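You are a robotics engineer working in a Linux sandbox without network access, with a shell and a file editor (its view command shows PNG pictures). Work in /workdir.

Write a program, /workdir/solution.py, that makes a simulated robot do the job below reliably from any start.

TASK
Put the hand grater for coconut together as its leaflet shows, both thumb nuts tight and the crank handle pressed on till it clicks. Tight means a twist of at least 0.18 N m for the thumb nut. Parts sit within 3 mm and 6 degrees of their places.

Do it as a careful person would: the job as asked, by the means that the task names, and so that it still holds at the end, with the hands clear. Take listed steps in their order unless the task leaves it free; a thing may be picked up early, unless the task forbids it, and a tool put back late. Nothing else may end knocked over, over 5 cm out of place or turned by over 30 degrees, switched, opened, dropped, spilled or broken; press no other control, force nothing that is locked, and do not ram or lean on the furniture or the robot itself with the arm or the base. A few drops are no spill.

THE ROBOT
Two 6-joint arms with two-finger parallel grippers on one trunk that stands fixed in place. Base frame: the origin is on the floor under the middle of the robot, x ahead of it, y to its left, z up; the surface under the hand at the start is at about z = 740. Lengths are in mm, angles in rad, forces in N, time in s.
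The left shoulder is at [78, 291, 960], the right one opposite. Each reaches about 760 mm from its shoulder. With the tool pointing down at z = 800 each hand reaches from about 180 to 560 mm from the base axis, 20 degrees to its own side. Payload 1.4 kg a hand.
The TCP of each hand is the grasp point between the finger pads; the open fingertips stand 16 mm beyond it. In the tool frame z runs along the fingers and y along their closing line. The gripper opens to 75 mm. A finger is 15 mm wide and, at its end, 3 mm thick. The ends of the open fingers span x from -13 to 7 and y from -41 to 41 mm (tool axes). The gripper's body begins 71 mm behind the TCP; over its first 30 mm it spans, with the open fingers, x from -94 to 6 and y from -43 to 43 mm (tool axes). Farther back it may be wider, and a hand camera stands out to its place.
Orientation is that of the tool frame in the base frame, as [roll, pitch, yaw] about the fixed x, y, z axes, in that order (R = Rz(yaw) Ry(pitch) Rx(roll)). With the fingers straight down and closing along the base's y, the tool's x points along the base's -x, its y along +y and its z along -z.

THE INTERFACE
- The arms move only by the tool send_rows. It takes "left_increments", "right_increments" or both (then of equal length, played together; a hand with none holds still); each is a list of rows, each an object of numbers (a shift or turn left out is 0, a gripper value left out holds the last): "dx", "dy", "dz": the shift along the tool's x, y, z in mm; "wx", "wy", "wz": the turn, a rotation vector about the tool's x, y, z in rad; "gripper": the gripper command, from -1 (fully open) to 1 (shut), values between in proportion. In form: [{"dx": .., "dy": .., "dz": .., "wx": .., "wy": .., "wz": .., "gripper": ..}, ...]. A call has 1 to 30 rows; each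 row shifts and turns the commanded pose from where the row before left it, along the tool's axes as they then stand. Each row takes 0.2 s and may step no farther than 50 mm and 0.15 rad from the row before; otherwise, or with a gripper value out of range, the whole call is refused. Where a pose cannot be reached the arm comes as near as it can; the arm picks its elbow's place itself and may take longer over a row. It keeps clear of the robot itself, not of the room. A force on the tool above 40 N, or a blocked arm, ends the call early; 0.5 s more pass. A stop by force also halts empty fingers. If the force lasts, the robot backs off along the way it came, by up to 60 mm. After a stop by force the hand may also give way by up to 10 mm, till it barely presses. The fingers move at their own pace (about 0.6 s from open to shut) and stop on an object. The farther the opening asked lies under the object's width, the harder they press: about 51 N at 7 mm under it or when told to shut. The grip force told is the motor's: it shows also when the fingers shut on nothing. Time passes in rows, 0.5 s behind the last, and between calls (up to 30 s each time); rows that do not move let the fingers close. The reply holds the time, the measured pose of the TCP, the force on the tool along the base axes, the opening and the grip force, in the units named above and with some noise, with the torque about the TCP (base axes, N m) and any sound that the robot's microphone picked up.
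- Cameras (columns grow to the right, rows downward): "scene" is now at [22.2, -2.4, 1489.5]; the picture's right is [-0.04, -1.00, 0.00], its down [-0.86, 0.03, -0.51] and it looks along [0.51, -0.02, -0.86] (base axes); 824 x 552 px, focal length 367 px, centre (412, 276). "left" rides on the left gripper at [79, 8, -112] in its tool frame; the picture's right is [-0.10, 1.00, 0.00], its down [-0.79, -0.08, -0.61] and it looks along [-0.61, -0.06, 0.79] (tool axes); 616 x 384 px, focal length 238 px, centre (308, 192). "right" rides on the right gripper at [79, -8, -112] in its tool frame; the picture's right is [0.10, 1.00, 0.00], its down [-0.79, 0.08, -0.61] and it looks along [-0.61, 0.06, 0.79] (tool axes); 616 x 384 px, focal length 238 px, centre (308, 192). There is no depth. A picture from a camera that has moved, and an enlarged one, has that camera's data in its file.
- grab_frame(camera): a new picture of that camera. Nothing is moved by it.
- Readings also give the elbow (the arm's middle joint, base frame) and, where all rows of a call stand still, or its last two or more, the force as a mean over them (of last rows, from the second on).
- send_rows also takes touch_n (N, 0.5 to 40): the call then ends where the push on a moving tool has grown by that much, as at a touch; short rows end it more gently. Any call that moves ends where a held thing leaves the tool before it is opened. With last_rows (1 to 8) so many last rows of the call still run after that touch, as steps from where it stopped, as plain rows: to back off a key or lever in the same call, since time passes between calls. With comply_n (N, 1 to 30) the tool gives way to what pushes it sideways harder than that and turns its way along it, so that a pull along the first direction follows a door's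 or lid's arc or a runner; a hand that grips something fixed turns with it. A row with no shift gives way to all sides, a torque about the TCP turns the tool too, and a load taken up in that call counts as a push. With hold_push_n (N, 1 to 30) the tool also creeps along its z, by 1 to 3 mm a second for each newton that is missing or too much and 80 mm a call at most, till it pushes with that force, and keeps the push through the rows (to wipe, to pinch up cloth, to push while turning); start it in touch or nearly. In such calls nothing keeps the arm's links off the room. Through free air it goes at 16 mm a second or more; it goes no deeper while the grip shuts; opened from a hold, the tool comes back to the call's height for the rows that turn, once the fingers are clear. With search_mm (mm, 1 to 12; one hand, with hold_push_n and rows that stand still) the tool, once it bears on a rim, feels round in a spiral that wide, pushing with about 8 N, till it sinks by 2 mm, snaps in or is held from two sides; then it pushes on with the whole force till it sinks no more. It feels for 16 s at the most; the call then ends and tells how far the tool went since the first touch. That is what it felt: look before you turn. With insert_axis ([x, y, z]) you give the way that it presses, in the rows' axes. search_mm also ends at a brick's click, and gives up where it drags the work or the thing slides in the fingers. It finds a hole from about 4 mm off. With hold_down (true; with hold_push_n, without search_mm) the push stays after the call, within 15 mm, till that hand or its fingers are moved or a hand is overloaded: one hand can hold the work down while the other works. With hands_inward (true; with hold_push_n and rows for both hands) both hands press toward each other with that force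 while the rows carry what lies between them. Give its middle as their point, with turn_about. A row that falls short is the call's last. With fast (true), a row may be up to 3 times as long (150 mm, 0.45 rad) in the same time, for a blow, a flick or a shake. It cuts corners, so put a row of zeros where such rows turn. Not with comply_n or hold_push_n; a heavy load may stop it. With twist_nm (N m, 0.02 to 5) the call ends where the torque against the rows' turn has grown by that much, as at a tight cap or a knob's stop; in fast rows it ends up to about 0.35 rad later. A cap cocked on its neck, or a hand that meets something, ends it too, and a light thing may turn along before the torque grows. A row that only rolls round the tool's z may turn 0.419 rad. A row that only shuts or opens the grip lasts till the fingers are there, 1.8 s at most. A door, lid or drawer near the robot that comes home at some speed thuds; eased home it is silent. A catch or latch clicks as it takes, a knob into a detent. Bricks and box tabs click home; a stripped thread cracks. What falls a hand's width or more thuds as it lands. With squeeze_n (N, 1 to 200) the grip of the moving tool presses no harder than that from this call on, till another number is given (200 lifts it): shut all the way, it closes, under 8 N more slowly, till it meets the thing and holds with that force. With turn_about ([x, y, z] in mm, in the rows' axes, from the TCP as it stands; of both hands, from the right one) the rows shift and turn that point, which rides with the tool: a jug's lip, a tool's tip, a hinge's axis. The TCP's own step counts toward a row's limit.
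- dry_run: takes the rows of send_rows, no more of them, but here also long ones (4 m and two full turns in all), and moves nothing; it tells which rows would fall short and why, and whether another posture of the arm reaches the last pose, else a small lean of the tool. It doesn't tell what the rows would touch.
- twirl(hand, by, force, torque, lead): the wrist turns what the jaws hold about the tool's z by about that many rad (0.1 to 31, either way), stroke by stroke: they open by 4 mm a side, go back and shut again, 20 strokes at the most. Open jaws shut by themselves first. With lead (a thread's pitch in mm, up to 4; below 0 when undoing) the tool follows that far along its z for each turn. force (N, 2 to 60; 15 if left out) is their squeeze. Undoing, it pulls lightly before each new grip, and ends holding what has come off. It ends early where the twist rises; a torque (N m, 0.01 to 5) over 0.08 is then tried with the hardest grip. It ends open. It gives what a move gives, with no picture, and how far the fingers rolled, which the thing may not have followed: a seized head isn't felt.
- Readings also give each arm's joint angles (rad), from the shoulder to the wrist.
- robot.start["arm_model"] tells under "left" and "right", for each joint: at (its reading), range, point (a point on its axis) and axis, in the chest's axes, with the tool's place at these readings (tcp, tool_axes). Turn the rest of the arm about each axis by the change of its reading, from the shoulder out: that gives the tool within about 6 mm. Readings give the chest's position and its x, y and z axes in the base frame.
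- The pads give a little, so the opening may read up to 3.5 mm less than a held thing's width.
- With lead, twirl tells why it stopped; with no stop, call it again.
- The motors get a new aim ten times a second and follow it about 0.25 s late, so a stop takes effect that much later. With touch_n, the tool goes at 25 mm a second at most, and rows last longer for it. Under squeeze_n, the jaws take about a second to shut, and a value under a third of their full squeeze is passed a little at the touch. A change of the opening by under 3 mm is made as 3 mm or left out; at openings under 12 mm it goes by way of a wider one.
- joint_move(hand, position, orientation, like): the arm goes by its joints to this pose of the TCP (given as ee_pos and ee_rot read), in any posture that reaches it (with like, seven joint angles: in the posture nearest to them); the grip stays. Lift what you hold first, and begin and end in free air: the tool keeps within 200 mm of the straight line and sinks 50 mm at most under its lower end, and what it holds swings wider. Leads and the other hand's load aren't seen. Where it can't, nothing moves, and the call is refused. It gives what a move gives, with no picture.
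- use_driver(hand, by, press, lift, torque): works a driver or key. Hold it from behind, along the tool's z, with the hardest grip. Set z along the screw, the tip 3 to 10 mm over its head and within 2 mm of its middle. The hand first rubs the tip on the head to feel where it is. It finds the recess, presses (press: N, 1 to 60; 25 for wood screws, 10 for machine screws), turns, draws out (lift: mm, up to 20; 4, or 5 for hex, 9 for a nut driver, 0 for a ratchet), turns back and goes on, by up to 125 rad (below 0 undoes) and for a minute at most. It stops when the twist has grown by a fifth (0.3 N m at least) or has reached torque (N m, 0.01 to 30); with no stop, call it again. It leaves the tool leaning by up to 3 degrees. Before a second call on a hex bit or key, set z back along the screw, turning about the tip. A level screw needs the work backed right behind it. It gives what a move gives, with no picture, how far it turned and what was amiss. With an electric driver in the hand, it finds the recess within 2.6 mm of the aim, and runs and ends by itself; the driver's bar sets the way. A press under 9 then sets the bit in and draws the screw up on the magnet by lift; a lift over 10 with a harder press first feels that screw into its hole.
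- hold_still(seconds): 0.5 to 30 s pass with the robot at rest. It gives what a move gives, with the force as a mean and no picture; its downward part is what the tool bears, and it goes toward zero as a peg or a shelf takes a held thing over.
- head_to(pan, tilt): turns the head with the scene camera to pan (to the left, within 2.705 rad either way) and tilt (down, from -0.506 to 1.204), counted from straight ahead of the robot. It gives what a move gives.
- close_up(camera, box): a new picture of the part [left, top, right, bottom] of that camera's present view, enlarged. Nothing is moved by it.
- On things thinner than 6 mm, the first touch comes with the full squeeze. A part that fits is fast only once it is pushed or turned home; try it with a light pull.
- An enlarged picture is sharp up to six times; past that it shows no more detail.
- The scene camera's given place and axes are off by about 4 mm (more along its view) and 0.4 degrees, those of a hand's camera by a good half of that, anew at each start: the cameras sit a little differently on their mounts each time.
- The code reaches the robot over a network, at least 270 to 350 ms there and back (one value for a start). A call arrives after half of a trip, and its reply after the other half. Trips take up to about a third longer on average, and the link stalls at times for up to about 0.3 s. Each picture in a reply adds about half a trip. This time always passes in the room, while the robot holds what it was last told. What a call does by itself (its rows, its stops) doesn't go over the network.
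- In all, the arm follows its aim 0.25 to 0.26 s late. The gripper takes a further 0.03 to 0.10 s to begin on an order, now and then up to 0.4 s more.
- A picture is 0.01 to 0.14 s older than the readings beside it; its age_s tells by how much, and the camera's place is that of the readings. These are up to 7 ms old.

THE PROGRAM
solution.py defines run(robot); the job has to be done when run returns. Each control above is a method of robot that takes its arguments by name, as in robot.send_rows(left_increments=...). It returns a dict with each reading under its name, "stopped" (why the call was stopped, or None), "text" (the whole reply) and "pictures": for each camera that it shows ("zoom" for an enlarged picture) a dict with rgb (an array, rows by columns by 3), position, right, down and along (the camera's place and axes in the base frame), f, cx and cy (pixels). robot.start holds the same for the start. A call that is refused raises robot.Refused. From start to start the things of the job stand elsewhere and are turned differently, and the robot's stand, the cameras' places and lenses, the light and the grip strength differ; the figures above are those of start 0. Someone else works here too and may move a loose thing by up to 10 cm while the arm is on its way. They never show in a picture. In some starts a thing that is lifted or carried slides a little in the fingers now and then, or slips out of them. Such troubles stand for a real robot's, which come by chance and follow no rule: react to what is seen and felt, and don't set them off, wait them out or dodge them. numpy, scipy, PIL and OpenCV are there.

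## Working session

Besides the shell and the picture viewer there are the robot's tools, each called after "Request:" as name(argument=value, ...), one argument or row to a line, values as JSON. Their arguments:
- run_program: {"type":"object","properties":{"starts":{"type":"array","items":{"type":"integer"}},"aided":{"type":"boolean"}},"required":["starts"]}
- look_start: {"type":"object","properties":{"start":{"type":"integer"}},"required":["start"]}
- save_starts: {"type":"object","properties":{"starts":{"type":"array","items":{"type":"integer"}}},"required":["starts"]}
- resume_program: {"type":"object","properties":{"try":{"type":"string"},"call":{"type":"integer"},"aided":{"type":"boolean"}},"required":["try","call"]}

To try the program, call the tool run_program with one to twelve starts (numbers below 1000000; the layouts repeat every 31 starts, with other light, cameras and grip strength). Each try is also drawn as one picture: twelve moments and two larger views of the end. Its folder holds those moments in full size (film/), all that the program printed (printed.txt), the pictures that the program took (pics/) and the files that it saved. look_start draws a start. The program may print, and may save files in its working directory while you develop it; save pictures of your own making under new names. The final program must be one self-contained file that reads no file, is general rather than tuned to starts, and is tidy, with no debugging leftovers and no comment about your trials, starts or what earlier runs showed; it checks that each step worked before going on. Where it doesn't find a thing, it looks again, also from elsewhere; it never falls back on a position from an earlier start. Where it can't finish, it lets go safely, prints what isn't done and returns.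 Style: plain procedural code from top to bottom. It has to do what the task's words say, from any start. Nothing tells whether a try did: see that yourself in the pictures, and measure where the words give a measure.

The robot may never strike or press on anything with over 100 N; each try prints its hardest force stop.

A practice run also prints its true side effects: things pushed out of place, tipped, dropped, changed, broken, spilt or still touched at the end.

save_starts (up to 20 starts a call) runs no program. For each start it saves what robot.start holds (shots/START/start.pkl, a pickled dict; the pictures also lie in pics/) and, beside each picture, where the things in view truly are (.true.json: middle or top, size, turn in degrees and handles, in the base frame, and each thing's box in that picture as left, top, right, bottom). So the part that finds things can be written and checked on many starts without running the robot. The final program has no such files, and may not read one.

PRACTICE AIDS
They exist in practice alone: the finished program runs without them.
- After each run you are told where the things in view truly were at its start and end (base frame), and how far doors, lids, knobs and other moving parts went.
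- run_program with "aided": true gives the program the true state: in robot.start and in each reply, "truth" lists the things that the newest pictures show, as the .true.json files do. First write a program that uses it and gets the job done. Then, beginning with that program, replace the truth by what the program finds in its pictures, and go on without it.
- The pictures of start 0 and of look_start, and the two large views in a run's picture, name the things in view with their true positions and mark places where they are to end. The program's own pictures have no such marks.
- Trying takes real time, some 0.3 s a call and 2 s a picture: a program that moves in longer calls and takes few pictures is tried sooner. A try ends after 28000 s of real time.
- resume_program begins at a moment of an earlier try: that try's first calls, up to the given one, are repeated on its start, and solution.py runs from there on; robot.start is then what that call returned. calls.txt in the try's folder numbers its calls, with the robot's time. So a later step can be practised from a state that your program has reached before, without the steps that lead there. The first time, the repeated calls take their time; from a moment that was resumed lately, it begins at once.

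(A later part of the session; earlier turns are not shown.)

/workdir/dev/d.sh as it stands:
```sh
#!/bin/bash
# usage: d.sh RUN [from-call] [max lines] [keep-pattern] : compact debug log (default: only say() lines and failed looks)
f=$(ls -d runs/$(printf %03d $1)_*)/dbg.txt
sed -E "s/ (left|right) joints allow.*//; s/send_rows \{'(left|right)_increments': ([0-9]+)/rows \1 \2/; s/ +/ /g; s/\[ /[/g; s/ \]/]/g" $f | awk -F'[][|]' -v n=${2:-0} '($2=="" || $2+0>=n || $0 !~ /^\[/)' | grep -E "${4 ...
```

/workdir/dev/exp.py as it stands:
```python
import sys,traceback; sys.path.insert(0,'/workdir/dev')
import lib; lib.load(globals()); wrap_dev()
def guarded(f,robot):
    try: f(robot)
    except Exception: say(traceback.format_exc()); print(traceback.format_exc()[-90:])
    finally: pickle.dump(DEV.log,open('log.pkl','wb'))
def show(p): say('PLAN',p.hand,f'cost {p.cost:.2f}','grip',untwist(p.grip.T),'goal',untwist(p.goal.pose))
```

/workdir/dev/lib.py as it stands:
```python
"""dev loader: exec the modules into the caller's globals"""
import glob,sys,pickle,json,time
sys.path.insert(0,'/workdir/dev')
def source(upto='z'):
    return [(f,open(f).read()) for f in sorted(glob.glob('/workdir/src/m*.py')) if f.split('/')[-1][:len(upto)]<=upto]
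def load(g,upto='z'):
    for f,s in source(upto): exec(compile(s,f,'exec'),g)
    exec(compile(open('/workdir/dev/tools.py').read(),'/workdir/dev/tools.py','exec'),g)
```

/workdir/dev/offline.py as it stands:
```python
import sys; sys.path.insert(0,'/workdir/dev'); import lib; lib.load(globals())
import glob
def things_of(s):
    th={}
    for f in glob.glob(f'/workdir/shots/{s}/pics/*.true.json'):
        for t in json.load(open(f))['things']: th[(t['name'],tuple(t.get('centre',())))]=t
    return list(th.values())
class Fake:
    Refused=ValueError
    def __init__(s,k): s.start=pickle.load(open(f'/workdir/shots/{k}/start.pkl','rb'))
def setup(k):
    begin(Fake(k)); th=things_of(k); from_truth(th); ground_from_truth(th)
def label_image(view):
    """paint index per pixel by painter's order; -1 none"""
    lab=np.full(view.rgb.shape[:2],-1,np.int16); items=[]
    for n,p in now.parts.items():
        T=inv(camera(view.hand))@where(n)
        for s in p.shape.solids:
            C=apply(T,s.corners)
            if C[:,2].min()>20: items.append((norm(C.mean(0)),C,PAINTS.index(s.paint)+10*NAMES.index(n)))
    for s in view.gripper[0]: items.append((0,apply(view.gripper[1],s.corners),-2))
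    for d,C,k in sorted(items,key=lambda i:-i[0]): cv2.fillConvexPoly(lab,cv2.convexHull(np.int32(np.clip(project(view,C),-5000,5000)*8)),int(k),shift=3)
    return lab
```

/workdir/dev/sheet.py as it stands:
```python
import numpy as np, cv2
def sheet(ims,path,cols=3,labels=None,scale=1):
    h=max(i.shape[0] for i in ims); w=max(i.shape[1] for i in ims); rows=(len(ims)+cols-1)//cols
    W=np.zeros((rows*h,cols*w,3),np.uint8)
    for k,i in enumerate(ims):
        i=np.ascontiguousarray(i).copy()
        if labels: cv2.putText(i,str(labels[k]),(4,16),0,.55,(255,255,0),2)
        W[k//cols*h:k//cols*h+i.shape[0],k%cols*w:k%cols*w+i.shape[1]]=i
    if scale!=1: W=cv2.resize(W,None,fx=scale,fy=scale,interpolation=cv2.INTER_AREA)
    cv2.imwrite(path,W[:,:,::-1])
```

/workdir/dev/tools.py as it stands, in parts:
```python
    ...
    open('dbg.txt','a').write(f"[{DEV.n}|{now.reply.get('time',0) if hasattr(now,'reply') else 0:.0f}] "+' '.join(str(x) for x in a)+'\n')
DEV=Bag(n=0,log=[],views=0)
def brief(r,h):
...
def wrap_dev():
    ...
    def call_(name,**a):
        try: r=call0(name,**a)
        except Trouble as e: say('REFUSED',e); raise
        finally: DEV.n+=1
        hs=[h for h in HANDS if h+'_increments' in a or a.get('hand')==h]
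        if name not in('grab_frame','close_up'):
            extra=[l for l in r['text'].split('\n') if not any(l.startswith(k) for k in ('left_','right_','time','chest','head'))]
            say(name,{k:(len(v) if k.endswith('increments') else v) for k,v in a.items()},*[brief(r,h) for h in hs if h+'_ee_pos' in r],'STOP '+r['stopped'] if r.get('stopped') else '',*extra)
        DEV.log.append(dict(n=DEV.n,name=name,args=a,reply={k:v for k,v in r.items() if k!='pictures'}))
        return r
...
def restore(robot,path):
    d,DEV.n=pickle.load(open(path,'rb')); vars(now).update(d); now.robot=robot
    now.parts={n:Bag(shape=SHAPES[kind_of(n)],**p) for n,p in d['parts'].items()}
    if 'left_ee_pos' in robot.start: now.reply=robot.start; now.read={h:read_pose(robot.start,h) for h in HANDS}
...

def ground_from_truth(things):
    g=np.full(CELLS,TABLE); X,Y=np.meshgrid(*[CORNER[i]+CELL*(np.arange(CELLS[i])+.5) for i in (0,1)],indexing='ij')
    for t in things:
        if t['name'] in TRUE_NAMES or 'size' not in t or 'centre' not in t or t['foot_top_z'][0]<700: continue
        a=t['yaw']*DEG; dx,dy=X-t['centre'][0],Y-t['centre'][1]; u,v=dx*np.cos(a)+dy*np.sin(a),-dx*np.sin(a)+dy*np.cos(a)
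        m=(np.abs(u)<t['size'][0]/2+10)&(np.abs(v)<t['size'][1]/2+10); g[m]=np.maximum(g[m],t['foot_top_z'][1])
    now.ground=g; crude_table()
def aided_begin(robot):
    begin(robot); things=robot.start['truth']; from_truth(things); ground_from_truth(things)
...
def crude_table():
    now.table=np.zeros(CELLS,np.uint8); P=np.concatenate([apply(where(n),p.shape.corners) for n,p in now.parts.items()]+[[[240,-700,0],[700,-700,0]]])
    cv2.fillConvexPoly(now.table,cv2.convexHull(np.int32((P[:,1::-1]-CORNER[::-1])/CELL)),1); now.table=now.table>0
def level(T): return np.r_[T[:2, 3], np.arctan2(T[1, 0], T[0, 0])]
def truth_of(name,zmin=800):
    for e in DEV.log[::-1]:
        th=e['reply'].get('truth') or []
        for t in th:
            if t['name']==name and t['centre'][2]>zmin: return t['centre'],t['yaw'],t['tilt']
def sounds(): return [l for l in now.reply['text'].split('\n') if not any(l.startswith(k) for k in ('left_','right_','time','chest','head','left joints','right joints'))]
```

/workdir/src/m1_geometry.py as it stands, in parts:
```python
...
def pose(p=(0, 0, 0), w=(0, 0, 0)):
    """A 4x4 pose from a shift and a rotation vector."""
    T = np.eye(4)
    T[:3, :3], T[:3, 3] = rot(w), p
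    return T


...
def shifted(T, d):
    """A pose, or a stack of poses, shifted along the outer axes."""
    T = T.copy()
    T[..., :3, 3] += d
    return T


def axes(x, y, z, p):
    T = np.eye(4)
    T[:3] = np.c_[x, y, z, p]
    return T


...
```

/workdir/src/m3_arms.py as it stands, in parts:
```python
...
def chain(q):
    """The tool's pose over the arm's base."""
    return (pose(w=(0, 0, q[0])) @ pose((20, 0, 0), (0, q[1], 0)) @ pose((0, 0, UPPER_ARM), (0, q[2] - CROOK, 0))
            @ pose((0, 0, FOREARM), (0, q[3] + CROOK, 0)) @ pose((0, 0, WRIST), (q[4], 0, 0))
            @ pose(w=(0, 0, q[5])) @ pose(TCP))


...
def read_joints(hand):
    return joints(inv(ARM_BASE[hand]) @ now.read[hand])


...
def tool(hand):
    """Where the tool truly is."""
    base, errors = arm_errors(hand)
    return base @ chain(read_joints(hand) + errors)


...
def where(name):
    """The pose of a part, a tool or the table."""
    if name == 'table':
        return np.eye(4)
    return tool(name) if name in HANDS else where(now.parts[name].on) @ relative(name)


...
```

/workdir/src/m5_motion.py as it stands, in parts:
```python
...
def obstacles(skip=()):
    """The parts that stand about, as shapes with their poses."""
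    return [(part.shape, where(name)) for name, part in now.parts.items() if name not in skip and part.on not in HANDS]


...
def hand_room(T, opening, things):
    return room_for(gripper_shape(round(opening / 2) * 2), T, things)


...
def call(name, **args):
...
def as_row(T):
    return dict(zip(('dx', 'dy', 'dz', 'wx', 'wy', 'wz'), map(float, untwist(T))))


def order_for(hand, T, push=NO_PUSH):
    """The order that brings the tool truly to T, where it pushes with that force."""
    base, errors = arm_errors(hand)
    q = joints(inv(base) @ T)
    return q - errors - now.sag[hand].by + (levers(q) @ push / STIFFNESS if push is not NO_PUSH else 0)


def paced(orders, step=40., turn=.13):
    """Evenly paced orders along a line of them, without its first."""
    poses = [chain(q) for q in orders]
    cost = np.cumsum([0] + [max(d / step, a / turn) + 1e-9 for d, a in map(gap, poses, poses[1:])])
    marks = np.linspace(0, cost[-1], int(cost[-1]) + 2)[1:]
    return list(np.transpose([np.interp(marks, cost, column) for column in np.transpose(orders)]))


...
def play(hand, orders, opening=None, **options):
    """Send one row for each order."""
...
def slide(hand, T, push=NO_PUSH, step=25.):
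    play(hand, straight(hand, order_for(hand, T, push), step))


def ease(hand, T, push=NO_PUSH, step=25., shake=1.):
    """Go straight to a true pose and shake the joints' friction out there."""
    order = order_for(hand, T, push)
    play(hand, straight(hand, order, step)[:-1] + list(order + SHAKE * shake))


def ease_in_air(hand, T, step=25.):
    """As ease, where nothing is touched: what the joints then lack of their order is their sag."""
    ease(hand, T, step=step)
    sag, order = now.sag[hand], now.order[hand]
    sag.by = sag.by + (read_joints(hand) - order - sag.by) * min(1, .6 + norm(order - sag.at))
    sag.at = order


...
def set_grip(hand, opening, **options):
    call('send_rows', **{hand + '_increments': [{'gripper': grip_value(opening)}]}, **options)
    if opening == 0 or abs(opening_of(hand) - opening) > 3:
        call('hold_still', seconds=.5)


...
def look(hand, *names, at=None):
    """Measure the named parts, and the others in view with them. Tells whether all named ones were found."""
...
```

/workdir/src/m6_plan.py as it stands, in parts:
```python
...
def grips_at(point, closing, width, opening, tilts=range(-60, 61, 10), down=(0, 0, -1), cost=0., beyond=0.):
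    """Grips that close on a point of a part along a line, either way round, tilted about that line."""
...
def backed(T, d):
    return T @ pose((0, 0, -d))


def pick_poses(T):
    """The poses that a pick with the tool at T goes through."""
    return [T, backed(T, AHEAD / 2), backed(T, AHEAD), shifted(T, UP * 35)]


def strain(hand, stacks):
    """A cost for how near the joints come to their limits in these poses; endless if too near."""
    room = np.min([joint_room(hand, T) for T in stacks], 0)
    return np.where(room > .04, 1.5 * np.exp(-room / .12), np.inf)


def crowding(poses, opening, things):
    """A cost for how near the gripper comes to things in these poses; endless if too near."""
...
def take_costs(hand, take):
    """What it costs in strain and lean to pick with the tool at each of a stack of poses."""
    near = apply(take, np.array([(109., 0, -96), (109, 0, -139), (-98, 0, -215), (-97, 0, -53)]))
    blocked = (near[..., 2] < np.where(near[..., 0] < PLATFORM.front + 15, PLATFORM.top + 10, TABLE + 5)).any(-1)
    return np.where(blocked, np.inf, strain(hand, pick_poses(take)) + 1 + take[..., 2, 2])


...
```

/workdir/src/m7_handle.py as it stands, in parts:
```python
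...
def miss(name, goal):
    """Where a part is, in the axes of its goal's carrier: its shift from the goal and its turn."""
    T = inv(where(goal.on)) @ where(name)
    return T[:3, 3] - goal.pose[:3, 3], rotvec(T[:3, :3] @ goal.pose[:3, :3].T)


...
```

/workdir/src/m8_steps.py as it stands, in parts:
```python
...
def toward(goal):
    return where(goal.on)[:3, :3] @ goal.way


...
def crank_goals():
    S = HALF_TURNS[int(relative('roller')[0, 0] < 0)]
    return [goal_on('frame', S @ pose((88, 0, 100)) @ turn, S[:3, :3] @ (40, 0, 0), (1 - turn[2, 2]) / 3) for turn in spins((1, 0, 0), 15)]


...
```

Request:
resume_program(
  try="024_start0",
  call=436,
  aided=true,
)

```text
start 0: the program ran to its end; ended at 820 s after 9 calls; force stops 0; side effects: grater crank is still touched; picture: runs/026_start0/film.png
truly, at the start (base frame, mm): grater frame middle [530.0, -22.0, 812.0], turned 92.0 degrees; catch pan middle [368.0, 225.0, 758.0], turned -90.0 degrees; bearing block middle [275.0, 215.0, 762.0], turned -5.0 degrees; bearing block middle [325.0, 140.0, 762.0], turned 84.0 degrees; pinned roller middle [394.0, 20.0, 763.0], turned -180.0 degrees; feed hopper middle [523.0, 172.0, 765.0], turned -88.0 degrees; wooden pusher middle [318.0, -29.0, 781.0], turned 83.0 degrees; crank handle middle [378.0, -194.0, 753.0], turned 6.0 degrees; thumb nut middle [497.0, -184.0, 754.0], turned -178.0 degrees; thumb nut middle [604.0, -231.0, 754.0], turned -161.0 degrees; flour box middle [363.0, -460.0, 760.0], turned 0.0 degrees; coconut milk brick middle [343.0, -370.0, 758.0], turned 2.0 degrees; brown carton left bottom flap middle [343.0, -615.0, 749.0], turned to 0.0 degrees (shut 90.0, open 0.0); pandan paste box middle [438.0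, -365.0, 757.0], turned -87.0 degrees; brown carton front bottom flap middle [339.0, -650.0, 742.0], turned to 0.0 degrees (shut 90.0, open 0.0); brown carton left wall middle [433.0, -615.0, 749.0], turned to 2.0 degrees (shut 90.0, open 0.0)
truly, at the end (base frame, mm): grater frame middle [530.0, -21.0, 812.0], turned 92.0 degrees; catch pan middle [530.0, -22.0, 776.0], turned 92.0 degrees; bearing block middle [533.0, -81.0, 844.0], turned -88.0 degrees; pinned roller middle [531.0, -34.0, 843.0], turned -170.0 degrees; feed hopper middle [530.0, -21.0, 893.0], turned -88.0 degrees; wooden pusher middle [318.0, -29.0, 781.0], turned 83.0 degrees; crank handle middle [561.0, -141.0, 855.0], turned 3.0 degrees; thumb nut middle [473.0, 36.0, 885.0], turned 136.0 degrees; thumb nut middle [604.0, -231.0, 754.0], turned -161.0 degrees; grater leaflet middle [755.0, -37.0, 873.0], turned -87.0 degrees; shipping label middle [553.0, -360.0, 815.0], turned -90.0 degrees; label feeder middle [579.0, -360.0, 777.0], turned -90.0 degrees; pandan paste box middle [438.0, -365.0, 757.0], turned -87.0 degrees; coconut milk brick middle [343.0, -370.0, 758.0], turned 2.0 degrees; flour box middle [363.0, -460.0, 760.0], turned 0.0 degrees
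truly, parts that move: brown carton left bottom flap turns from 90 (shut) to 0 (open) degrees: 0 at the start, 0 to 0 on the way, 0 at the end; brown carton front bottom flap turns from 90 (shut) to 0 (open) degrees: 0 at the start, 0 to 0 on the way, 0 at the end; brown carton left wall turns from 90 (shut) to 0 (open) degrees: 2 at the start, 2 to 2 on the way, 2 at the end
```

```bash
cd /workdir; dev/d.sh 26 0 40 'RES|STOP|stopped|Error|look' | cut -c1-260; grep hold_push runs/026*/dbg.txt | cut -c1-600
```

```text
[437|806] RES 16 [1.0, -17.3, 0.1] [] (np.float64(104.4128664308127), np.float64(0.32100963718290204)) [5.65 -0.89 -0.34 -7.13 -13.64 5.79]
[438|808] RES 17 [0.5, -15.8, -1.4] [] (np.float64(110.57579421419582), np.float64(0.3401475060759193)) [5.98 -0.82 -0.48 -7.51 -14.49 5.98]
[439|809] RES 18 [1.2, -18.4, -1.0] [] (np.float64(116.70947281040462), np.float64(0.3606250427773379)) [6.27 -0.95 -0.4 -8.03 -15.38 6.37]
[440|811] rows right 2} pos [553.4 -125.4 851.4] F [0.4 -2.4 1.8] M [0.1 0.07 0.04] w 6.1 g 51.1 STOP stopped in row 2 (right hand): the arm was blocked; the commanded pose is now the measured one
[440|811] the right arm stopped: stopped in row 2 (right hand): the arm was blocked; the commanded pose is now the measured one
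[441|811] look right ('crank', 'frame') ok=True f=317 1.6s corr 6.9mm 1.16deg fra 272/70/64/2.4 hop 251/76/86/2.4 rol 23/83/48/0.6 cra 108/76/79/0.7 blo1 171/78/76/0.9 nut2 61/79/82/3.8
[441|811] RES [-88.27 0.27 99.27 -0.17 -142.28 -107.55] ([561.0, -143.0, 847.0], 3.0, 88) ([530.0, -22.0, 812.0], 92.0, 0)
[442|815] RES [-1.2, -15.1, 1.0] ['stops so far: 1']
[443|818] RES [1.4, -20.2, 0.2] ["right hand out of reach, approached as far as the arm can: row 11 (row 11: the arm can't take that pose from this posture; short by 0.0 mm and 0.0 rad)", 'stops so far: 1']
[444|819] RES [2.2, -20.2, 1.2] ["right hand out of reach, approached as far as the arm can: row 1 (row 1: the arm can't take that pose from this posture; short by 0.0 mm and 0.0 rad)", 'stops so far: 1']
[445|819] look right ('crank', 'frame') ok=True f=305 2.0s corr 7.3mm 1.20deg fra 70/84/100/2.6 hop 207/68/86/1.3 rol 18/56/50/2.2! cra 107/67/89/2.9 blo1 116/74/86/0.7 nut2 50/80/94/2.8
[445|819] RES [-88.34 -1.02 103.75 -16.75 -126.86 -113.6] ([561.0, -141.0, 855.0], 3.0, 82) ([530.0, -21.0, 812.0], 92.0, 0)
[442|815] send_rows {'right_increments': 15, 'hold_push_n': 28, 'insert_axis': [-0.01043760172680067, 0.999105058134024, -0.04098950208530713], 'hold_down': True} pos [ 552.4 -117.   860.2] F [ -1.2 -15.1   1. ] M [0.72 0.07 0.42] w 6.7 g 50.7  right joints allow a turn about the tool's z of: [1.571, -2.443] stops so far: 1
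[443|818] send_rows {'right_increments': 15, 'hold_push_n': 28, 'insert_axis': [-0.01043760172680067, 0.999105058134024, -0.04098950208530713], 'hold_down': True} pos [ 552.  -113.3  858.7] F [  1.4 -20.2   0.2] M [0.72 0.04 0.47] w 8.6 g 51.0  right hand out of reach, approached as far as the arm can: row 11 (row 11: the arm can't take that pose from this posture; short by 0.0 mm and 0.0 rad) right joints allow a turn about the tool's z of: [1.571, 0.0] stops so far: 1
[444|819] send_rows {'right_increments': 15, 'hold_push_n': 28, 'insert_axis': [-0.01043760172680067, 0.999105058134024, -0.04098950208530713], 'hold_down': True} pos [ 551.9 -113.1  858.6] F [  2.2 -20.2   1.2] M [0.73 0.02 0.49] w 8.6 g 51.2  right hand out of reach, approached as far as the arm can: row 1 (row 1: the arm can't take that pose from this posture; short by 0.0 mm and 0.0 rad) right joints allow a turn about the tool's z of: [0.175, 0.0] stops so far: 1
```

```bash
cd /workdir; python - <<'E'
import re
s=open('dev/tools.py').read()
s=s.replace("def ground_from_truth(things):\n    g=np.full(CELLS,TABLE);","def ground_from_truth(things,keep=False):\n    g=now.ground if keep else np.full(CELLS,TABLE);")
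s=s.replace("    now.ground=g; crude_table()","    now.ground=g\n    if not keep: crude_table()")
s=s.replace("        DEV.log.append(","        if r.get('truth') and DEV.aided and hasattr(now,'ground'): ground_from_truth(r['truth'],True)\n        DEV.log.append(")
s=s.replace("DEV=Bag(n=0,log=[],views=0)","DEV=Bag(n=0,log=[],views=0,aided=True)")
open('dev/tools.py','w').write(s)
E
cat > tmp/c5.py <<'E'
exec(open('/workdir/dev/offline.py').read())
restore(Fake(0),'/workdir/runs/023_start0/ck396.pkl'); d,_=pickle.load(open('/workdir/runs/023_start0/ck396.pkl','rb')); now.read=d['read']; now.reply=d['reply']
def hub_grips():
    out=[]
    for up in (1,-1):
        for t in (0,10,20,30,40):
            z=np.array([-np.sin(t*DEG),-up*np.cos(t*DEG),0]); lo=np.array([np.cos(t*DEG),-up*np.sin(t*DEG),0])
            edge=np.array([18.4,up*6.8,0])@lo-2.5
            for s in (1,-1):
                x=lo*s; p=lo*(edge-(6 if s>0 else 15))+z*(-11)
                out.append(Bag(T=axes(x,np.cross(z,x),z,p),width=26.2,opening=42,cost=0,tag=(up,t,s)))
    return out
G=hub_grips(); things=obstacles(['crank'])
for g in G:
    take=where('crank')@g.T
    c=[take_costs(h,take) for h in HANDS]
    if min(c)==np.inf: continue
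    cr=crowding(pick_poses(take)[:3],g.opening,things+[(SHAPES['crank'],where('crank'))])
    print(g.tag,np.array(c),cr, hand_room(take,42,[]), hand_room(take,28,[(SHAPES['crank'],where('crank'))]))
    for go in crank_goals():
        T=go.T@g.T; h='right'
        if strain(h,[T,shifted(T,go.above)])<9 and crowding([T,backed(T,30)],36,things)<9:
            o=order_for(h,T,toward(go)*25); l=gap(chain(o),chain(order_for(h,T)))
            print('     ',round(np.degrees(np.arctan2(go.T[0,2],go.T[2,2]))),round(l[0]),round(l[1],2),np.minimum(o-JOINT_LOW,JOINT_HIGH-o).min().round(2))
E
python tmp/c5.py
```

```text
(1, 0, 1) [ inf 0.04] 0.6518973127606189 7.596105481301379 0.8999999999999773
(1, 0, -1) [inf 0.1] inf 7.560660076478143 0.8999999999999773
      -90 150 0.48 0.27
      -105 153 0.51 0.25
      -120 155 0.54 0.25
      -135 155 0.56 0.28
      -150 152 0.57 0.33
      -165 148 0.57 0.19
(1, 10, 1) [ inf 0.07] 0.7039390570119669 5.492880307245514 0.8999999999999773
(1, 10, -1) [inf 0.1] inf 6.4292910053533205 0.830872787365661
      -90 140 0.45 0.32
      -105 142 0.48 0.31
      -120 143 0.51 0.32
      -135 143 0.53 0.34
      -150 142 0.54 0.38
      -165 139 0.54 0.16
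(1, 20, 1) [ inf 0.13] 0.6518973127606204 3.932513694205113 0.8999999999999773
      -90 155 0.51 0.54
(1, 20, -1) [ inf 0.15] inf 6.047873872472792 -0.8338915115215926
      -90 128 0.41 0.37
      -105 130 0.44 0.36
      -120 131 0.46 0.37
      -135 131 0.48 0.39
      -150 130 0.5 0.42
      -165 129 0.5 0.17
(1, 30, 1) [ inf 0.21] 0.6888593356962034 3.508888283294141 0.8999999999999773
      -90 148 0.49 0.61
      -105 151 0.52 0.72
      -120 152 0.55 0.72
(1, 30, -1) [ inf 0.22] inf 6.732653320487884 -2.5252776749732746
      -90 116 0.36 0.41
      -105 117 0.39 0.41
      -120 118 0.41 0.41
      -135 118 0.43 0.43
      -150 118 0.44 0.45
      -165 118 0.45 0.2
(1, 40, 1) [ inf 0.32] 0.7799136211355977 4.341250828952866 0.8999999999999204
      -90 138 0.45 0.49
      -105 140 0.49 0.55
      -120 141 0.51 0.61
      -135 142 0.53 0.65
      -150 141 0.54 0.55
      -165 139 0.54 0.11
(1, 40, -1) [ inf 0.31] inf 5.8241473941805 -0.7200170083233566
      -90 103 0.3 0.45
      -105 104 0.33 0.44
      -120 105 0.35 0.45
      -135 106 0.37 0.46
      -150 106 0.39 0.48
      -165 106 0.39 0.25
```

View /workdir/runs/025_start0/ov/0443.jpg

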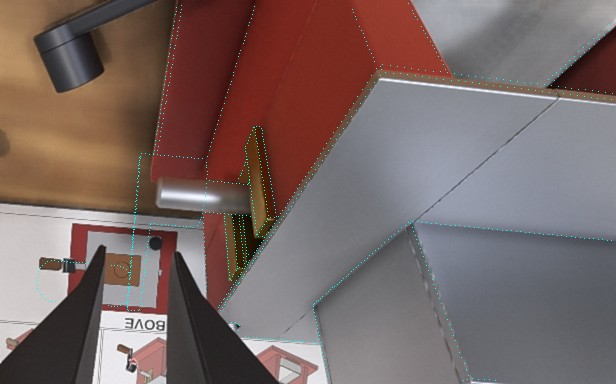

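```bash
cd /workdir; cat > solution.py <<'E'
exec(open('/workdir/dev/exp.py').read())
def main(robot):
    restore(robot,'/workdir/runs/024_start0/ck436.pkl'); h='right'; n='crank'
    g=min(crank_goals(),key=lambda g:norm(miss(n,g)[1]))
    for F in (21,24,27):
        T=aim(h,g)
        slide(h,T,toward(g)*17,step=15.)
        ax=tool(h)[:3,:3].T@toward(g)
        o=order_for(h,T,toward(g)*F); A=chain(now.order[h]); B=chain(o)
        rows=[as_row(inv(A)@B)]; way=B[:3,:3].T@toward(g)
        try: call('send_rows',right_increments=rows+[{}]*4,hold_push_n=F,insert_axis=[float(a) for a in ax])
        except Trouble as e: say(e)
        say('RES',F,now.reply[h+'_ft_force'],now.reply[h+'_torque'],sounds(),gap(chain(o),chain(read_joints(h))))
        now.order[h]=read_joints(h) if now.reply['stopped'] else o
        look(h,n,'frame'); say('RES',rel(n),truth_of('crank handle',760),truth_of('grater frame'))
def run(robot): guarded(main,robot)
E
```

```text
(no output)
```

Request:
resume_program(
  try="024_start0",
  call=436,
  aided=true,
)

```text
start 0: the program ran to its end; ended at 818 s after 9 calls; force stops 0; side effects: grater crank is still touched; picture: runs/027_start0/film.png
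truly, at the start (base frame, mm): grater frame middle [530.0, -22.0, 812.0], turned 92.0 degrees; catch pan middle [368.0, 225.0, 758.0], turned -90.0 degrees; bearing block middle [275.0, 215.0, 762.0], turned -5.0 degrees; bearing block middle [325.0, 140.0, 762.0], turned 84.0 degrees; pinned roller middle [394.0, 20.0, 763.0], turned -180.0 degrees; feed hopper middle [523.0, 172.0, 765.0], turned -88.0 degrees; wooden pusher middle [318.0, -29.0, 781.0], turned 83.0 degrees; crank handle middle [378.0, -194.0, 753.0], turned 6.0 degrees; thumb nut middle [497.0, -184.0, 754.0], turned -178.0 degrees; thumb nut middle [604.0, -231.0, 754.0], turned -161.0 degrees; flour box middle [363.0, -460.0, 760.0], turned 0.0 degrees; coconut milk brick middle [343.0, -370.0, 758.0], turned 2.0 degrees; brown carton left bottom flap middle [343.0, -615.0, 749.0], turned to 0.0 degrees (shut 90.0, open 0.0); pandan paste box middle [438.0, -365.0, 757.0], turned -87.0 degrees; brown carton front bottom flap middle [339.0, -650.0, 742.0], turned to 0.0 degrees (shut 90.0, open 0.0); brown carton left wall middle [433.0, -615.0, 749.0], turned to 2.0 degrees (shut 90.0, open 0.0)
truly, at the end (base frame, mm): grater frame middle [530.0, -18.0, 812.0], turned 93.0 degrees; catch pan middle [530.0, -18.0, 776.0], turned 92.0 degrees; bearing block middle [533.0, -78.0, 844.0], turned -88.0 degrees; pinned roller middle [531.0, -30.0, 840.0], turned -177.0 degrees; feed hopper middle [530.0, -17.0, 893.0], turned -88.0 degrees; wooden pusher middle [318.0, -29.0, 781.0], turned 83.0 degrees; crank handle middle [562.0, -136.0, 848.0], turned 3.0 degrees; thumb nut middle [473.0, 40.0, 885.0], turned 136.0 degrees; thumb nut middle [604.0, -231.0, 754.0], turned -161.0 degrees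; grater leaflet middle [755.0, -37.0, 873.0], turned -87.0 degrees; shipping label middle [553.0, -360.0, 815.0], turned -90.0 degrees; label feeder middle [579.0, -360.0, 777.0], turned -90.0 degrees; pandan paste box middle [438.0, -365.0, 757.0], turned -87.0 degrees; coconut milk brick middle [343.0, -370.0, 758.0], turned 2.0 degrees
truly, parts that move: brown carton left bottom flap turns from 90 (shut) to 0 (open) degrees: 0 at the start, 0 to 0 on the way, 0 at the end; brown carton front bottom flap turns from 90 (shut) to 0 (open) degrees: 0 at the start, 0 to 0 on the way, 0 at the end; brown carton left wall turns from 90 (shut) to 0 (open) degrees: 2 at the start, 2 to 2 on the way, 2 at the end
```

```bash
cd /workdir; dev/d.sh 27 0 40 'RES|STOP|stopped|Error|REFUS' | cut -c1-260; grep send_rows runs/027*/dbg.txt | sed 's/insert_axis.*\]} pos/ pos/' | cut -c1-400
```

```text
[438|809] rows right 5, 'hold_push_n': 21, 'insert_axis': [-0.0018256363007528023, 0.9999945408407956, -0.0027541497242673375]} pos [553.4 -122.5 853.6] F [0.1 -2. -0.6] M [0.21 0.03 0.02] w 6.1 g 51.1 STOP stopped in ro
[438|809] RES 21 [0.1, -2.0, -0.6] [0.21, 0.03, 0.02] ['heard: snap', 'stops so far: 1', 'stopped in row 5 (right hand): the arm was blocked; the commanded pose is now the measured one'] (np.float64(142.62266377267522), 
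[439|809] RES [-86.49 0.7 101.91 0.12 -142.02 -108.55] ([561.0, -141.0, 849.0], 2.0, 89) ([530.0, -22.0, 812.0], 92.0, 0)
[441|814] rows right 5, 'hold_push_n': 24, 'insert_axis': [0.006304043302571305, 0.9999717010495318, 0.004105622747537755]} pos [553.1 -118.7 854.] F [-2.6 -3.1 -0.6] M [0.19 -0.05 0.08] w 6.1 g 50.8 STOP stopped in row 
[441|814] RES 24 [-2.6, -3.1, -0.6] [0.19, -0.05, 0.08] ['stops so far: 2', 'stopped in row 5 (right hand): the arm was blocked; the commanded pose is now the measured one'] (np.float64(152.78391752345112), np.float64(0.
[442|814] RES [-86.07 0.96 101.82 0.12 -142.98 -107.71] ([561.0, -137.0, 850.0], 3.0, 89) ([530.0, -18.0, 812.0], 93.0, 0)
[443|817] REFUSED send_rows was refused: row 1 steps farther than a row can; nothing moved
[444|817] RES 27 [0.9, -18.5, 0.2] [-0.04, 0.01, 0.29] ['stops so far: 2'] (np.float64(169.74105412793273), np.float64(0.5326557368120293))
[445|817] RES [-86.19 0.51 100.95 1.91 -143.83 -108.17] ([562.0, -136.0, 848.0], 3.0, 90) ([530.0, -18.0, 812.0], 93.0, 0)
[437|806] send_rows {'right_increments': 2} pos [ 553.7 -116.7  852.2] F [ -2.4 -18.3  -1.6] M [-0.15 -0.13  0.1 ] w 6.1 g 51.1  right joints allow a turn about the tool's z of: [1.745, -2.443]
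[438|809] send_rows {'right_increments': 5, 'hold_push_n': 21, ' pos [ 553.4 -122.5  853.6] F [ 0.1 -2.  -0.6] M [0.21 0.03 0.02] w 6.1 g 51.1 STOP stopped in row 5 (right hand): the arm was blocked; the commanded pose is now the measured one right joints allow a turn about the tool's z of: [1.745, -2.269] heard: snap stops so far: 1 stopped in row 5 (right hand): the arm was blocked; the commande
[440|812] send_rows {'right_increments': 8} pos [ 553.4 -115.5  852.6] F [ -2.  -17.8   0.1] M [-0.03 -0.04  0.29] w 6.1 g 51.0  right joints allow a turn about the tool's z of: [1.571, -2.443] stops so far: 1
[441|814] send_rows {'right_increments': 5, 'hold_push_n': 24, ' pos [ 553.1 -118.7  854. ] F [-2.6 -3.1 -0.6] M [ 0.19 -0.05  0.08] w 6.1 g 50.8 STOP stopped in row 5 (right hand): the arm was blocked; the commanded pose is now the measured one right joints allow a turn about the tool's z of: [1.745, -2.443] stops so far: 2 stopped in row 5 (right hand): the arm was blocked; the commanded pose is
[443|817] send_rows {'right_increments': 8} pos [ 553.7 -111.4  852.8] F [  0.9 -18.5   0.2] M [-0.04  0.01  0.29] w 6.1 g 51.5  right joints allow a turn about the tool's z of: [1.571, -2.443] stops so far: 2
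[443|817] REFUSED send_rows was refused: row 1 steps farther than a row can; nothing moved
[444|817] send_rows was refused: row 1 steps farther than a row can; nothing moved
```

```bash
cd /workdir; cat runs/022_start0/solution.py runs/023_start0/solution.py tmp/p3.py; python -c "
import pickle
L=pickle.load(open('runs/027_start0/log.pkl','rb'))
print([(k,v) for k,v in L[1]['reply'].items() if k in('heard','stopped')])"; dev/d.sh 23 380 30 | cut -c1-200
```

```text
exec(open('/workdir/dev/exp.py').read())
def nut_truth():
    for e in DEV.log[::-1]:
        for t in e['reply'].get('truth') or []:
            if t['name']=='thumb nut' and t['centre'][2]>850: return t['centre'],t['yaw'],t['tilt'],{k:v for k,v in t.items() if k not in('name','centre','yaw','tilt','size','foot_top_z')}
def main(robot):
    restore(robot,'/workdir/runs/021_start0/ck290.pkl'); n='nut 1'; h='right'
    G=inv(relative(n))
    def goal(a,z): return goal_on('frame',pose((60,55,z),(0,0,a*DEG)),UP*30)
    g=goal(325,144); travel(h,aim(h,g,g.above)); ease_in_air(h,aim(h,g,g.above)); must_see(h,n,'frame')
    line_up(h,g,5,.7,1.); checkpoint('over stud')
    for push in (1,3):
        advance(h,g,-5,push); say('truth',nut_truth())
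    checkpoint('on stud')
    z=rel(n)[2]; G=inv(relative(n))
    def at(a): return where('frame')@goal(a,z).pose@G
    for k in range(3):
        play(h,[order_for(h,at(a),-UP*3) for a in np.arange(320,254,-5)]+[order_for(h,at(255),-UP*3)]); look(h,n,'frame'); say('turned',rel(n),nut_truth(),brief(now.reply,h))
        note(n,'frame',goal(0,rel(n)[2]).pose,spread((1,1,1.5),(.02,.02,.01)))
        ease(h,at(255),shake=.5); set_grip(h,42); look(h,n,'frame'); say('open',rel(n),nut_truth()); z=rel(n)[2]
        play(h,[order_for(h,at(a)) for a in np.arange(260,326,5)]); ease_in_air(h,at(325)); look(h,n,'frame'); say('back',rel(n),nut_truth(),err(h,at(325)))
        checkpoint('back')
        set_grip(h,0,squeeze_n=20); say('shut',brief(now.reply,h)); T=inv(tool(h))@where(n); note(n,h,T,grip_spread(T,1,.02))
def run(robot): guarded(main,robot)
exec(open('/workdir/dev/exp.py').read())
def nut_truth():
    for e in DEV.log[::-1]:
        for t in e['reply'].get('truth') or []:
            if t['name']=='thumb nut' and t['centre'][2]>850: return t['centre'][2],t['yaw']
def main(robot):
    restore(robot,'/workdir/runs/022_start0/ck327.pkl'); n='nut 1'; h='right'
    G=grips_at((0,0,22),(0,1,0),27,48,tilts=[-35],beyond=5)[0].T
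    def at(a): return where('frame')@pose((60,55,rel(n)[2]),(0,0,a*DEG))@G
    tight=0
    for k in range(30):
        try: play(h,[now.order[h]]+[order_for(h,at(a),-UP*1.5) for a in np.linspace(325,255,10)[1:]],0,squeeze_n=20,twist_nm=.25); why=''
        except Trouble as e: why=str(e); tight+=1
        r=now.reply; say('RES',k,'M',r[h+'_torque'],'yaw',round(level(inv(where('frame'))@tool(h)@inv(G))[2]/DEG%360),nut_truth(),why[22:],[l for l in r['text'].split('\n') if 'sound' in l or 'click' in l])
        a0=level(inv(where('frame'))@tool(h)@inv(G))[2]/DEG%360
        play(h,[now.order[h]]+[order_for(h,at(a)) for a in np.linspace(a0,325,10)[1:]],42)
        if k%4==3 or tight: doubt_more(n,spread((0,0,1),0)); look(h,n,'frame'); say('RES z',rel(n)[2],err(h,at(325))[:3])
        if tight==1 and why: checkpoint('first stop')
        if tight>2: break
    checkpoint('end')
def run(robot): guarded(main,robot)
exec(open('/workdir/dev/offline.py').read())
for k in range(20):
    setup(k)
    if 'frame' not in now.parts: print(k,'no frame'); continue
    F=where('frame'); note('hopper','frame',pose((0,0,128)),spread(1,.01)); things=[(SHAPES['frame'],F),(SHAPES['hopper'],where('hopper')),(SHAPES['roller'],F@pose((0,0,100)))]
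    out=[]
    for s in (1,-1):
        N=F@pose((60*s,55*s,130.5)); best=(0,)
        for hand in HANDS:
            for tilt in range(0,-71,-5):
                g=grips_at((0,0,23),(0,1,0),26,36,tilts=[tilt],beyond=9)[0].T@pose((-1,0,0))
                az=np.arange(0,360,5); T=np.array([N@pose(w=(0,0,a*DEG))@g for a in az])
                ok=(joint_room(hand,T)>.05)&(joint_room(hand,shifted(T,UP*18))>.05)
                if ok.sum()*5<=best[0]: continue
                for i in np.flatnonzero(ok): ok[i]=hand_room(T[i],34,things)>2.5
                run=0;m=0
                for o in np.r_[ok,ok]: run=run+1 if o else 0; m=max(m,run)
                if min(m*5-5,120)>best[0]: best=(min(m*5-5,120),hand[0],tilt,round(norm((N[:3,3]-ARM_BASE[hand][:3,3])[:2])))
        out.append(best)
    print(k,F[:2,3],round(level(F)[2]/DEG),out)
[('stopped', 'stopped in row 5 (right hand): the arm was blocked; the commanded pose is now the measured one'), ('heard', 'snap')]
[381|702] RES z 131.23876397122353 [2.98 4.32 2.37]
[382|706] RES 24 M [0.1, -0.08, 0.04] yaw 255 (886.0, 13.0) []
[384|713] RES 25 M [0.18, -0.12, 0.04] yaw 255 (885.0, -57.0) []
[386|720] RES 26 M [0.2, -0.02, 0.09] yaw 255 (885.0, -127.0) []
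[388|726] RES 27 M [0.24, -0.11, 0.0] yaw 255 (885.0, 163.0) []
[390|729] RES z 130.4309632579484 [4.48 5.01 2.92]
[391|733] rows right 10, 'squeeze_n': 20, 'twist_nm': 0.25} pos [474.7 41.1 898.9] F [1.1 -1. 1.2] M [0.13 0.1 -0.09] w 25.9 g 17.9 STOP stopped in row 5 (right hand): the torque grew by the amount as
[391|733] RES 28 M [0.13, 0.1, -0.09] yaw 302 (885.0, 140.0) stopped in row 5 (right hand): the torque grew by the amount asked; the commanded pose is now the measured one []
[393|736] RES z 130.21411257854652 [-4.01 1.14 3.12]
[393|736] CHECKPOINT 393 first stop
[394|739] rows right 10, 'squeeze_n': 20, 'twist_nm': 0.25} pos [469.7 34.8 899.2] F [-0.5 -1.7 -2.5] M [0.11 0.11 -0.2] w 26.6 g 18.8 STOP stopped in row 4 (right hand): the torque grew by the amount
[394|739] RES 29 M [0.11, 0.11, -0.2] yaw 322 (885.0, 136.0) stopped in row 4 (right hand): the torque grew by the amount asked; the commanded pose is now the measured one []
[396|742] RES z 130.17072377384602 [-3.81 0.7 3.42]
[396|742] CHECKPOINT 396 end
```

```bash
cd /workdir; cat > solution.py <<'E'
exec(open('/workdir/dev/exp.py').read())
def nut_truth():
    for e in DEV.log[::-1]:
        for t in e['reply'].get('truth') or []:
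            if t['name']=='thumb nut' and t['centre'][2]>850: return t['centre'][2],t['yaw']
def main(robot):
    restore(robot,'/workdir/runs/023_start0/ck396.pkl'); n='nut 1'; h='right'
    G=grips_at((0,0,22),(0,1,0),27,48,tilts=[-35],beyond=5)[0].T
    def at(a): return where('frame')@pose((60,55,rel(n)[2]),(0,0,a*DEG))@G
    ease_in_air(h,at(325)); look(h,n,'frame'); ease_in_air(h,at(325))
    set_grip(h,0,squeeze_n=200); ease(h,at(325),shake=.5)
    for a in (325,323,321,319,317,315,312,309,306,303,300,295,290,280,270):
        play(h,[order_for(h,at(a))]*3); r=now.reply
        yaw=level(inv(where('frame'))@tool(h)@inv(G))[2]/DEG%360
        say('RES',a,round(yaw,1),'M',r[h+'_torque'],'F',r[h+'_ft_force'],'lead',(now.order[h]+now.sag[h].by-read_joints(h))/DEG,r[h+'_gripper_width'],nut_truth(),r.get('heard'))
def run(robot): guarded(main,robot)
E
```

```text
(no output)
```

Request:
resume_program(
  try="023_start0",
  call=396,
  aided=true,
)

```text
start 0: the program ran to its end; ended at 772 s after 20 calls; force stops 0; side effects: grater nut0 is still touched; picture: runs/028_start0/film.png
truly, at the start (base frame, mm): grater frame middle [530.0, -22.0, 812.0], turned 92.0 degrees; catch pan middle [368.0, 225.0, 758.0], turned -90.0 degrees; bearing block middle [275.0, 215.0, 762.0], turned -5.0 degrees; bearing block middle [325.0, 140.0, 762.0], turned 84.0 degrees; pinned roller middle [394.0, 20.0, 763.0], turned -180.0 degrees; feed hopper middle [523.0, 172.0, 765.0], turned -88.0 degrees; wooden pusher middle [318.0, -29.0, 781.0], turned 83.0 degrees; crank handle middle [378.0, -194.0, 753.0], turned 6.0 degrees; thumb nut middle [497.0, -184.0, 754.0], turned -178.0 degrees; thumb nut middle [604.0, -231.0, 754.0], turned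 -161.0 degrees; flour box middle [363.0, -460.0, 760.0], turned 0.0 degrees; coconut milk brick middle [343.0, -370.0, 758.0], turned 2.0 degrees; brown carton left bottom flap middle [343.0, -615.0, 749.0], turned to 0.0 degrees (shut 90.0, open 0.0); pandan paste box middle [438.0, -365.0, 757.0], turned -87.0 degrees; brown carton front bottom flap middle [339.0, -650.0, 742.0], turned to 0.0 degrees (shut 90.0, open 0.0); brown carton left wall middle [433.0, -615.0, 749.0], turned to 2.0 degrees (shut 90.0, open 0.0)
truly, at the end (base frame, mm): grater frame middle [530.0, -22.0, 812.0], turned 92.0 degrees; catch pan middle [530.0, -22.0, 776.0], turned 92.0 degrees; bearing block middle [533.0, -81.0, 844.0], turned -87.0 degrees; bearing block middle [528.0, 39.0, 844.0], turned 93.0 degrees; pinned roller middle [531.0, -36.0, 840.0], turned -177.0 degrees; feed hopper middle [530.0, -21.0, 893.0], turned -88.0 degrees; wooden pusher middle [318.0, -29.0, 781.0], turned 83.0 degrees; crank handle middle [378.0, -194.0, 753.0], turned 6.0 degrees; thumb nut middle [473.0, 36.0, 885.0], turned 106.0 degrees; grater leaflet middle [755.0, -37.0, 873.0], turned -87.0 degrees
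truly, parts that move: brown carton left bottom flap turns from 90 (shut) to 0 (open) degrees: 0 at the start, 0 to 0 on the way, 0 at the end; brown carton front bottom flap turns from 90 (shut) to 0 (open) degrees: 0 at the start, 0 to 0 on the way, 0 at the end; brown carton left wall turns from 90 (shut) to 0 (open) degrees: 2 at the start, 2 to 2 on the way, 2 at the end
n_path>.Trouble: send_rows was refused: row 1 steps farther than a row can; nothing moved
```

```bash
cd /workdir; dev/d.sh 28 0 40 'RES|STOP|stopped|Error|REFUS' | cut -c1-200
```

```text
[403|754] RES 325 325.0 M [-0.07, 0.03, 0.05] F [-0.4, 0.9, -0.1] lead [-0. 0.05 0.05 -0.06 -0.16 0.16] 25.9 (885.0, 136.0) None
[404|756] RES 323 324.7 M [-0.11, -0.02, 0.18] F [0.8, 0.2, 0.7] lead [0.08 0. 0.09 -0.21 0.81 1.66] 25.9 (885.0, 136.0) None
[405|757] RES 321 323.4 M [-0.16, -0.06, 0.26] F [1.2, 0.5, 1.7] lead [0.14 -0.01 0.1 -0.24 1.21 2.22] 25.9 (885.0, 134.0) None
[406|759] RES 319 321.2 M [-0.04, -0.2, 0.27] F [-0.1, 0.8, -0.5] lead [0.14 0.13 -0.24 0.22 1.2 2.09] 25.9 (885.0, 132.0) None
[407|760] RES 317 319.6 M [0.03, -0.26, 0.31] F [-0.5, -1.5, 2.1] lead [0.18 -0.11 0.26 -0.29 1.42 2.41] 25.9 (885.0, 131.0) None
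[408|762] RES 315 317.8 M [-0.18, 0.31, 0.47] F [3.3, 2.5, 0.6] lead [0.1 0.16 -0.22 0.17 1.44 2.49] 25.9 (885.0, 129.0) None
[409|763] RES 312 314.9 M [-0.19, 0.32, 0.52] F [4.1, 2.2, 1.0] lead [0.09 0.2 -0.25 0.22 1.46 2.65] 25.9 (885.0, 126.0) None
[410|764] RES 309 311.9 M [-0.06, -0.15, 0.43] F [-0.1, -1.2, 1.1] lead [0.18 -0.01 0.08 -0.1 1.52 2.68] 25.9 (885.0, 123.0) None
[411|766] RES 306 309.1 M [-0.29, 0.07, 0.43] F [0.9, -0.8, 0.8] lead [0.14 0.07 -0.07 0.1 1.49 2.91] 25.9 (885.0, 121.0) None
[412|767] RES 303 306.2 M [-0.23, 0.17, 0.53] F [0.1, -0.5, -0.2] lead [0.05 0.08 -0.1 0.11 1.35 3.01] 25.9 (885.0, 118.0) None
[413|769] RES 300 303.9 M [-0.3, 0.08, 0.51] F [1.3, 0.6, -0.5] lead [0.22 0.22 -0.37 0.45 1.9 3.75] 25.9 (885.0, 116.0) None
[414|770] RES 295 298.7 M [-0.28, 0.16, 0.55] F [2.2, 1.2, 0.8] lead [0.1 0.39 -0.71 0.88 1.63 3.53] 25.9 (885.0, 111.0) None
[415|772] RES 290 294.6 M [-0.21, -0.06, 0.65] F [1.3, 0.1, -2.5] lead [0.26 0.62 -1.17 1.44 2.29 4.37] 25.9 (885.0, 107.0) None
[415|772] REFUSED send_rows was refused: row 1 steps farther than a row can; nothing moved
```

```bash
cd /workdir
cat > solution.py <<'E'
exec(open('/workdir/dev/exp.py').read())
def main(robot):
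    aided_begin(robot); h='right'; rng=np.random.default_rng(0)
    W=np.array([.6,1,-1,1,1,1])
    pats=dict(A=np.outer([0,1.2,-.9,.6,-.3,0,0],W),
      B=np.outer([1,1,-.8,-.8,.6,.6,-.4,-.4,.2,.2,0],W),
      C=np.outer([1.9,-1.7,1.45,-1.2,.95,-.7,.45,-.2,0],W),
      D=np.outer([1.3,-1.2,1.05,-.9,.75,-.6,.45,-.3,.15,0],W))
    out={}
    for i,q in enumerate(([.38,.75,1.14,.73,.1,.26],[.1,.2,1.75,1.1,0,0])):
        q=np.array(q); play(h,paced([now.order[h],q]))
        for k,p in pats.items():
            R=[]
            for t in range(9):
                o=q+rng.normal(size=6)*.3*DEG
                play(h,list(o+p*DEG)); R.append(np.r_[(read_joints(h)-o)/DEG,chain(read_joints(h))[:3,3]-chain(o)[:3,3]])
            out[i,k]=np.array(R); say('RES',i,k,np.mean(R,0)[:6],np.std(R,0,ddof=1))
    pickle.dump(out,open('out.pkl','wb'))
def run(robot): guarded(main,robot)
E
```

```text
(no output)
```

Request:
run_program(
  starts=[0,1],
  aided=true,
)

```text
start 0: the program ran to its end; ended at 198 s after 74 calls; force stops 0; side effects: none; picture: runs/029_start0/film.png
truly, at the start (base frame, mm): grater frame middle [530.0, -22.0, 812.0], turned 92.0 degrees; catch pan middle [368.0, 225.0, 758.0], turned -90.0 degrees; bearing block middle [275.0, 215.0, 762.0], turned -5.0 degrees; bearing block middle [325.0, 140.0, 762.0], turned 84.0 degrees; pinned roller middle [394.0, 20.0, 763.0], turned -180.0 degrees; feed hopper middle [523.0, 172.0, 765.0], turned -88.0 degrees; wooden pusher middle [318.0, -29.0, 781.0], turned 83.0 degrees; crank handle middle [378.0, -194.0, 753.0], turned 6.0 degrees; thumb nut middle [497.0, -184.0, 754.0], turned -178.0 degrees; thumb nut middle [604.0, -231.0, 754.0], turned -161.0 degrees; flour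 box middle [363.0, -460.0, 760.0], turned 0.0 degrees; coconut milk brick middle [343.0, -370.0, 758.0], turned 2.0 degrees; brown carton left bottom flap middle [343.0, -615.0, 749.0], turned to 0.0 degrees (shut 90.0, open 0.0); pandan paste box middle [438.0, -365.0, 757.0], turned -87.0 degrees; brown carton front bottom flap middle [339.0, -650.0, 742.0], turned to 0.0 degrees (shut 90.0, open 0.0); brown carton left wall middle [433.0, -615.0, 749.0], turned to 2.0 degrees (shut 90.0, open 0.0)
truly, at the end (base frame, mm): grater frame middle [530.0, -22.0, 812.0], turned 92.0 degrees; catch pan middle [368.0, 225.0, 758.0], turned -90.0 degrees; bearing block middle [275.0, 215.0, 762.0], turned -5.0 degrees; bearing block middle [325.0, 140.0, 762.0], turned 84.0 degrees; pinned roller middle [394.0, 20.0, 763.0], turned -180.0 degrees; feed hopper middle [523.0, 172.0, 765.0], turned -88.0 degrees; wooden pusher middle [318.0, -29.0, 781.0], turned 83.0 degrees; crank handle middle [378.0, -194.0, 753.0], turned 6.0 degrees; thumb nut middle [497.0, -184.0, 754.0], turned -178.0 degrees; thumb nut middle [604.0, -231.0, 754.0], turned -161.0 degrees; coconut milk brick middle [343.0, -370.0, 758.0], turned 2.0 degrees; pandan paste box middle [438.0, -365.0, 757.0], turned -87.0 degrees; shipping label middle [553.0, -360.0, 815.0], turned -90.0 degrees; flour box middle [363.0, -460.0, 760.0], turned 0.0 degrees; label feeder middle [579.0, -360.0, 777.0], turned -90.0 degrees; brown carton left bottom flap middle [343.0, -615.0, 749.0], turned to 0.0 degrees (shut 90.0, open 0.0)
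truly, parts that move: brown carton left bottom flap turns from 90 (shut) to 0 (open) degrees: 0 at the start, 0 to 0 on the way, 0 at the end; brown carton front bottom flap turns from 90 (shut) to 0 (open) degrees: 0 at the start, 0 to 0 on the way, 0 at the end; brown carton left wall turns from 90 (shut) to 0 (open) degrees: 2 at the start, 2 to 2 on the way, 2 at the end

start 1: the program ran to its end; ended at 203 s after 74 calls; force stops 0; side effects: none; picture: runs/029_start1/film.png
truly, at the start (base frame, mm): grater frame middle [503.0, 27.0, 812.0], turned -85.0 degrees; catch pan middle [311.0, 216.0, 758.0], turned -175.0 degrees; bearing block middle [276.0, 115.0, 762.0], turned -96.0 degrees; bearing block middle [257.0, -60.0, 762.0], turned 148.0 degrees; pinned roller middle [352.0, 36.0, 763.0], turned -177.0 degrees; feed hopper middle [521.0, 226.0, 765.0], turned 176.0 degrees; wooden pusher middle [522.0, -227.0, 781.0], turned 175.0 degrees; crank handle middle [274.0, -188.0, 753.0], turned 9.0 degrees; thumb nut middle [494.0, -138.0, 754.0], turned 133.0 degrees; thumb nut middle [389.0, -240.0, 754.0], turned -125.0 degrees; flour box middle [313.0, -460.0, 760.0], turned 0.0 degrees; coconut milk brick middle [293.0, -370.0, 758.0], turned 2.0 degrees; brown carton left bottom flap middle [293.0, -615.0, 749.0], turned to 0.0 degrees (shut 90.0, open 0.0); pandan paste box middle [388.0, -365.0, 757.0], turned -87.0 degrees; brown carton front bottom flap middle [289.0, -650.0, 742.0], turned to 0.0 degrees (shut 90.0, open 0.0); brown carton left wall middle [383.0, -615.0, 749.0], turned to 2.0 degrees (shut 90.0, open 0.0)
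truly, at the end (base frame, mm): grater frame middle [503.0, 27.0, 812.0], turned -85.0 degrees; catch pan middle [311.0, 216.0, 758.0], turned -175.0 degrees; bearing block middle [276.0, 115.0, 762.0], turned -96.0 degrees; bearing block middle [257.0, -60.0, 762.0], turned 148.0 degrees; pinned roller middle [352.0, 36.0, 763.0], turned -177.0 degrees; feed hopper middle [521.0, 226.0, 765.0], turned 176.0 degrees; wooden pusher middle [522.0, -227.0, 781.0], turned 175.0 degrees; crank handle middle [274.0, -188.0, 753.0], turned 9.0 degrees; thumb nut middle [494.0, -138.0, 754.0], turned 133.0 degrees; thumb nut middle [389.0, -240.0, 754.0], turned -125.0 degrees; pandan paste box middle [388.0, -365.0, 757.0], turned -87.0 degrees; shipping label middle [503.0, -360.0, 815.0], turned -90.0 degrees; coconut milk brick middle [293.0, -370.0, 758.0], turned 2.0 degrees; label feeder middle [529.0, -360.0, 777.0], turned -90.0 degrees; flour box middle [313.0, -460.0, 760.0], turned 0.0 degrees; brown carton left wall middle [383.0, -615.0, 749.0], turned to 2.0 degrees (shut 90.0, open 0.0)
truly, parts that move: brown carton left bottom flap turns from 90 (shut) to 0 (open) degrees: 0 at the start, 0 to 0 on the way, 0 at the end; brown carton front bottom flap turns from 90 (shut) to 0 (open) degrees: 0 at the start, 0 to 0 on the way, 0 at the end; brown carton left wall turns from 90 (shut) to 0 (open) degrees: 2 at the start, 2 to 2 on the way, 2 at the end
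```

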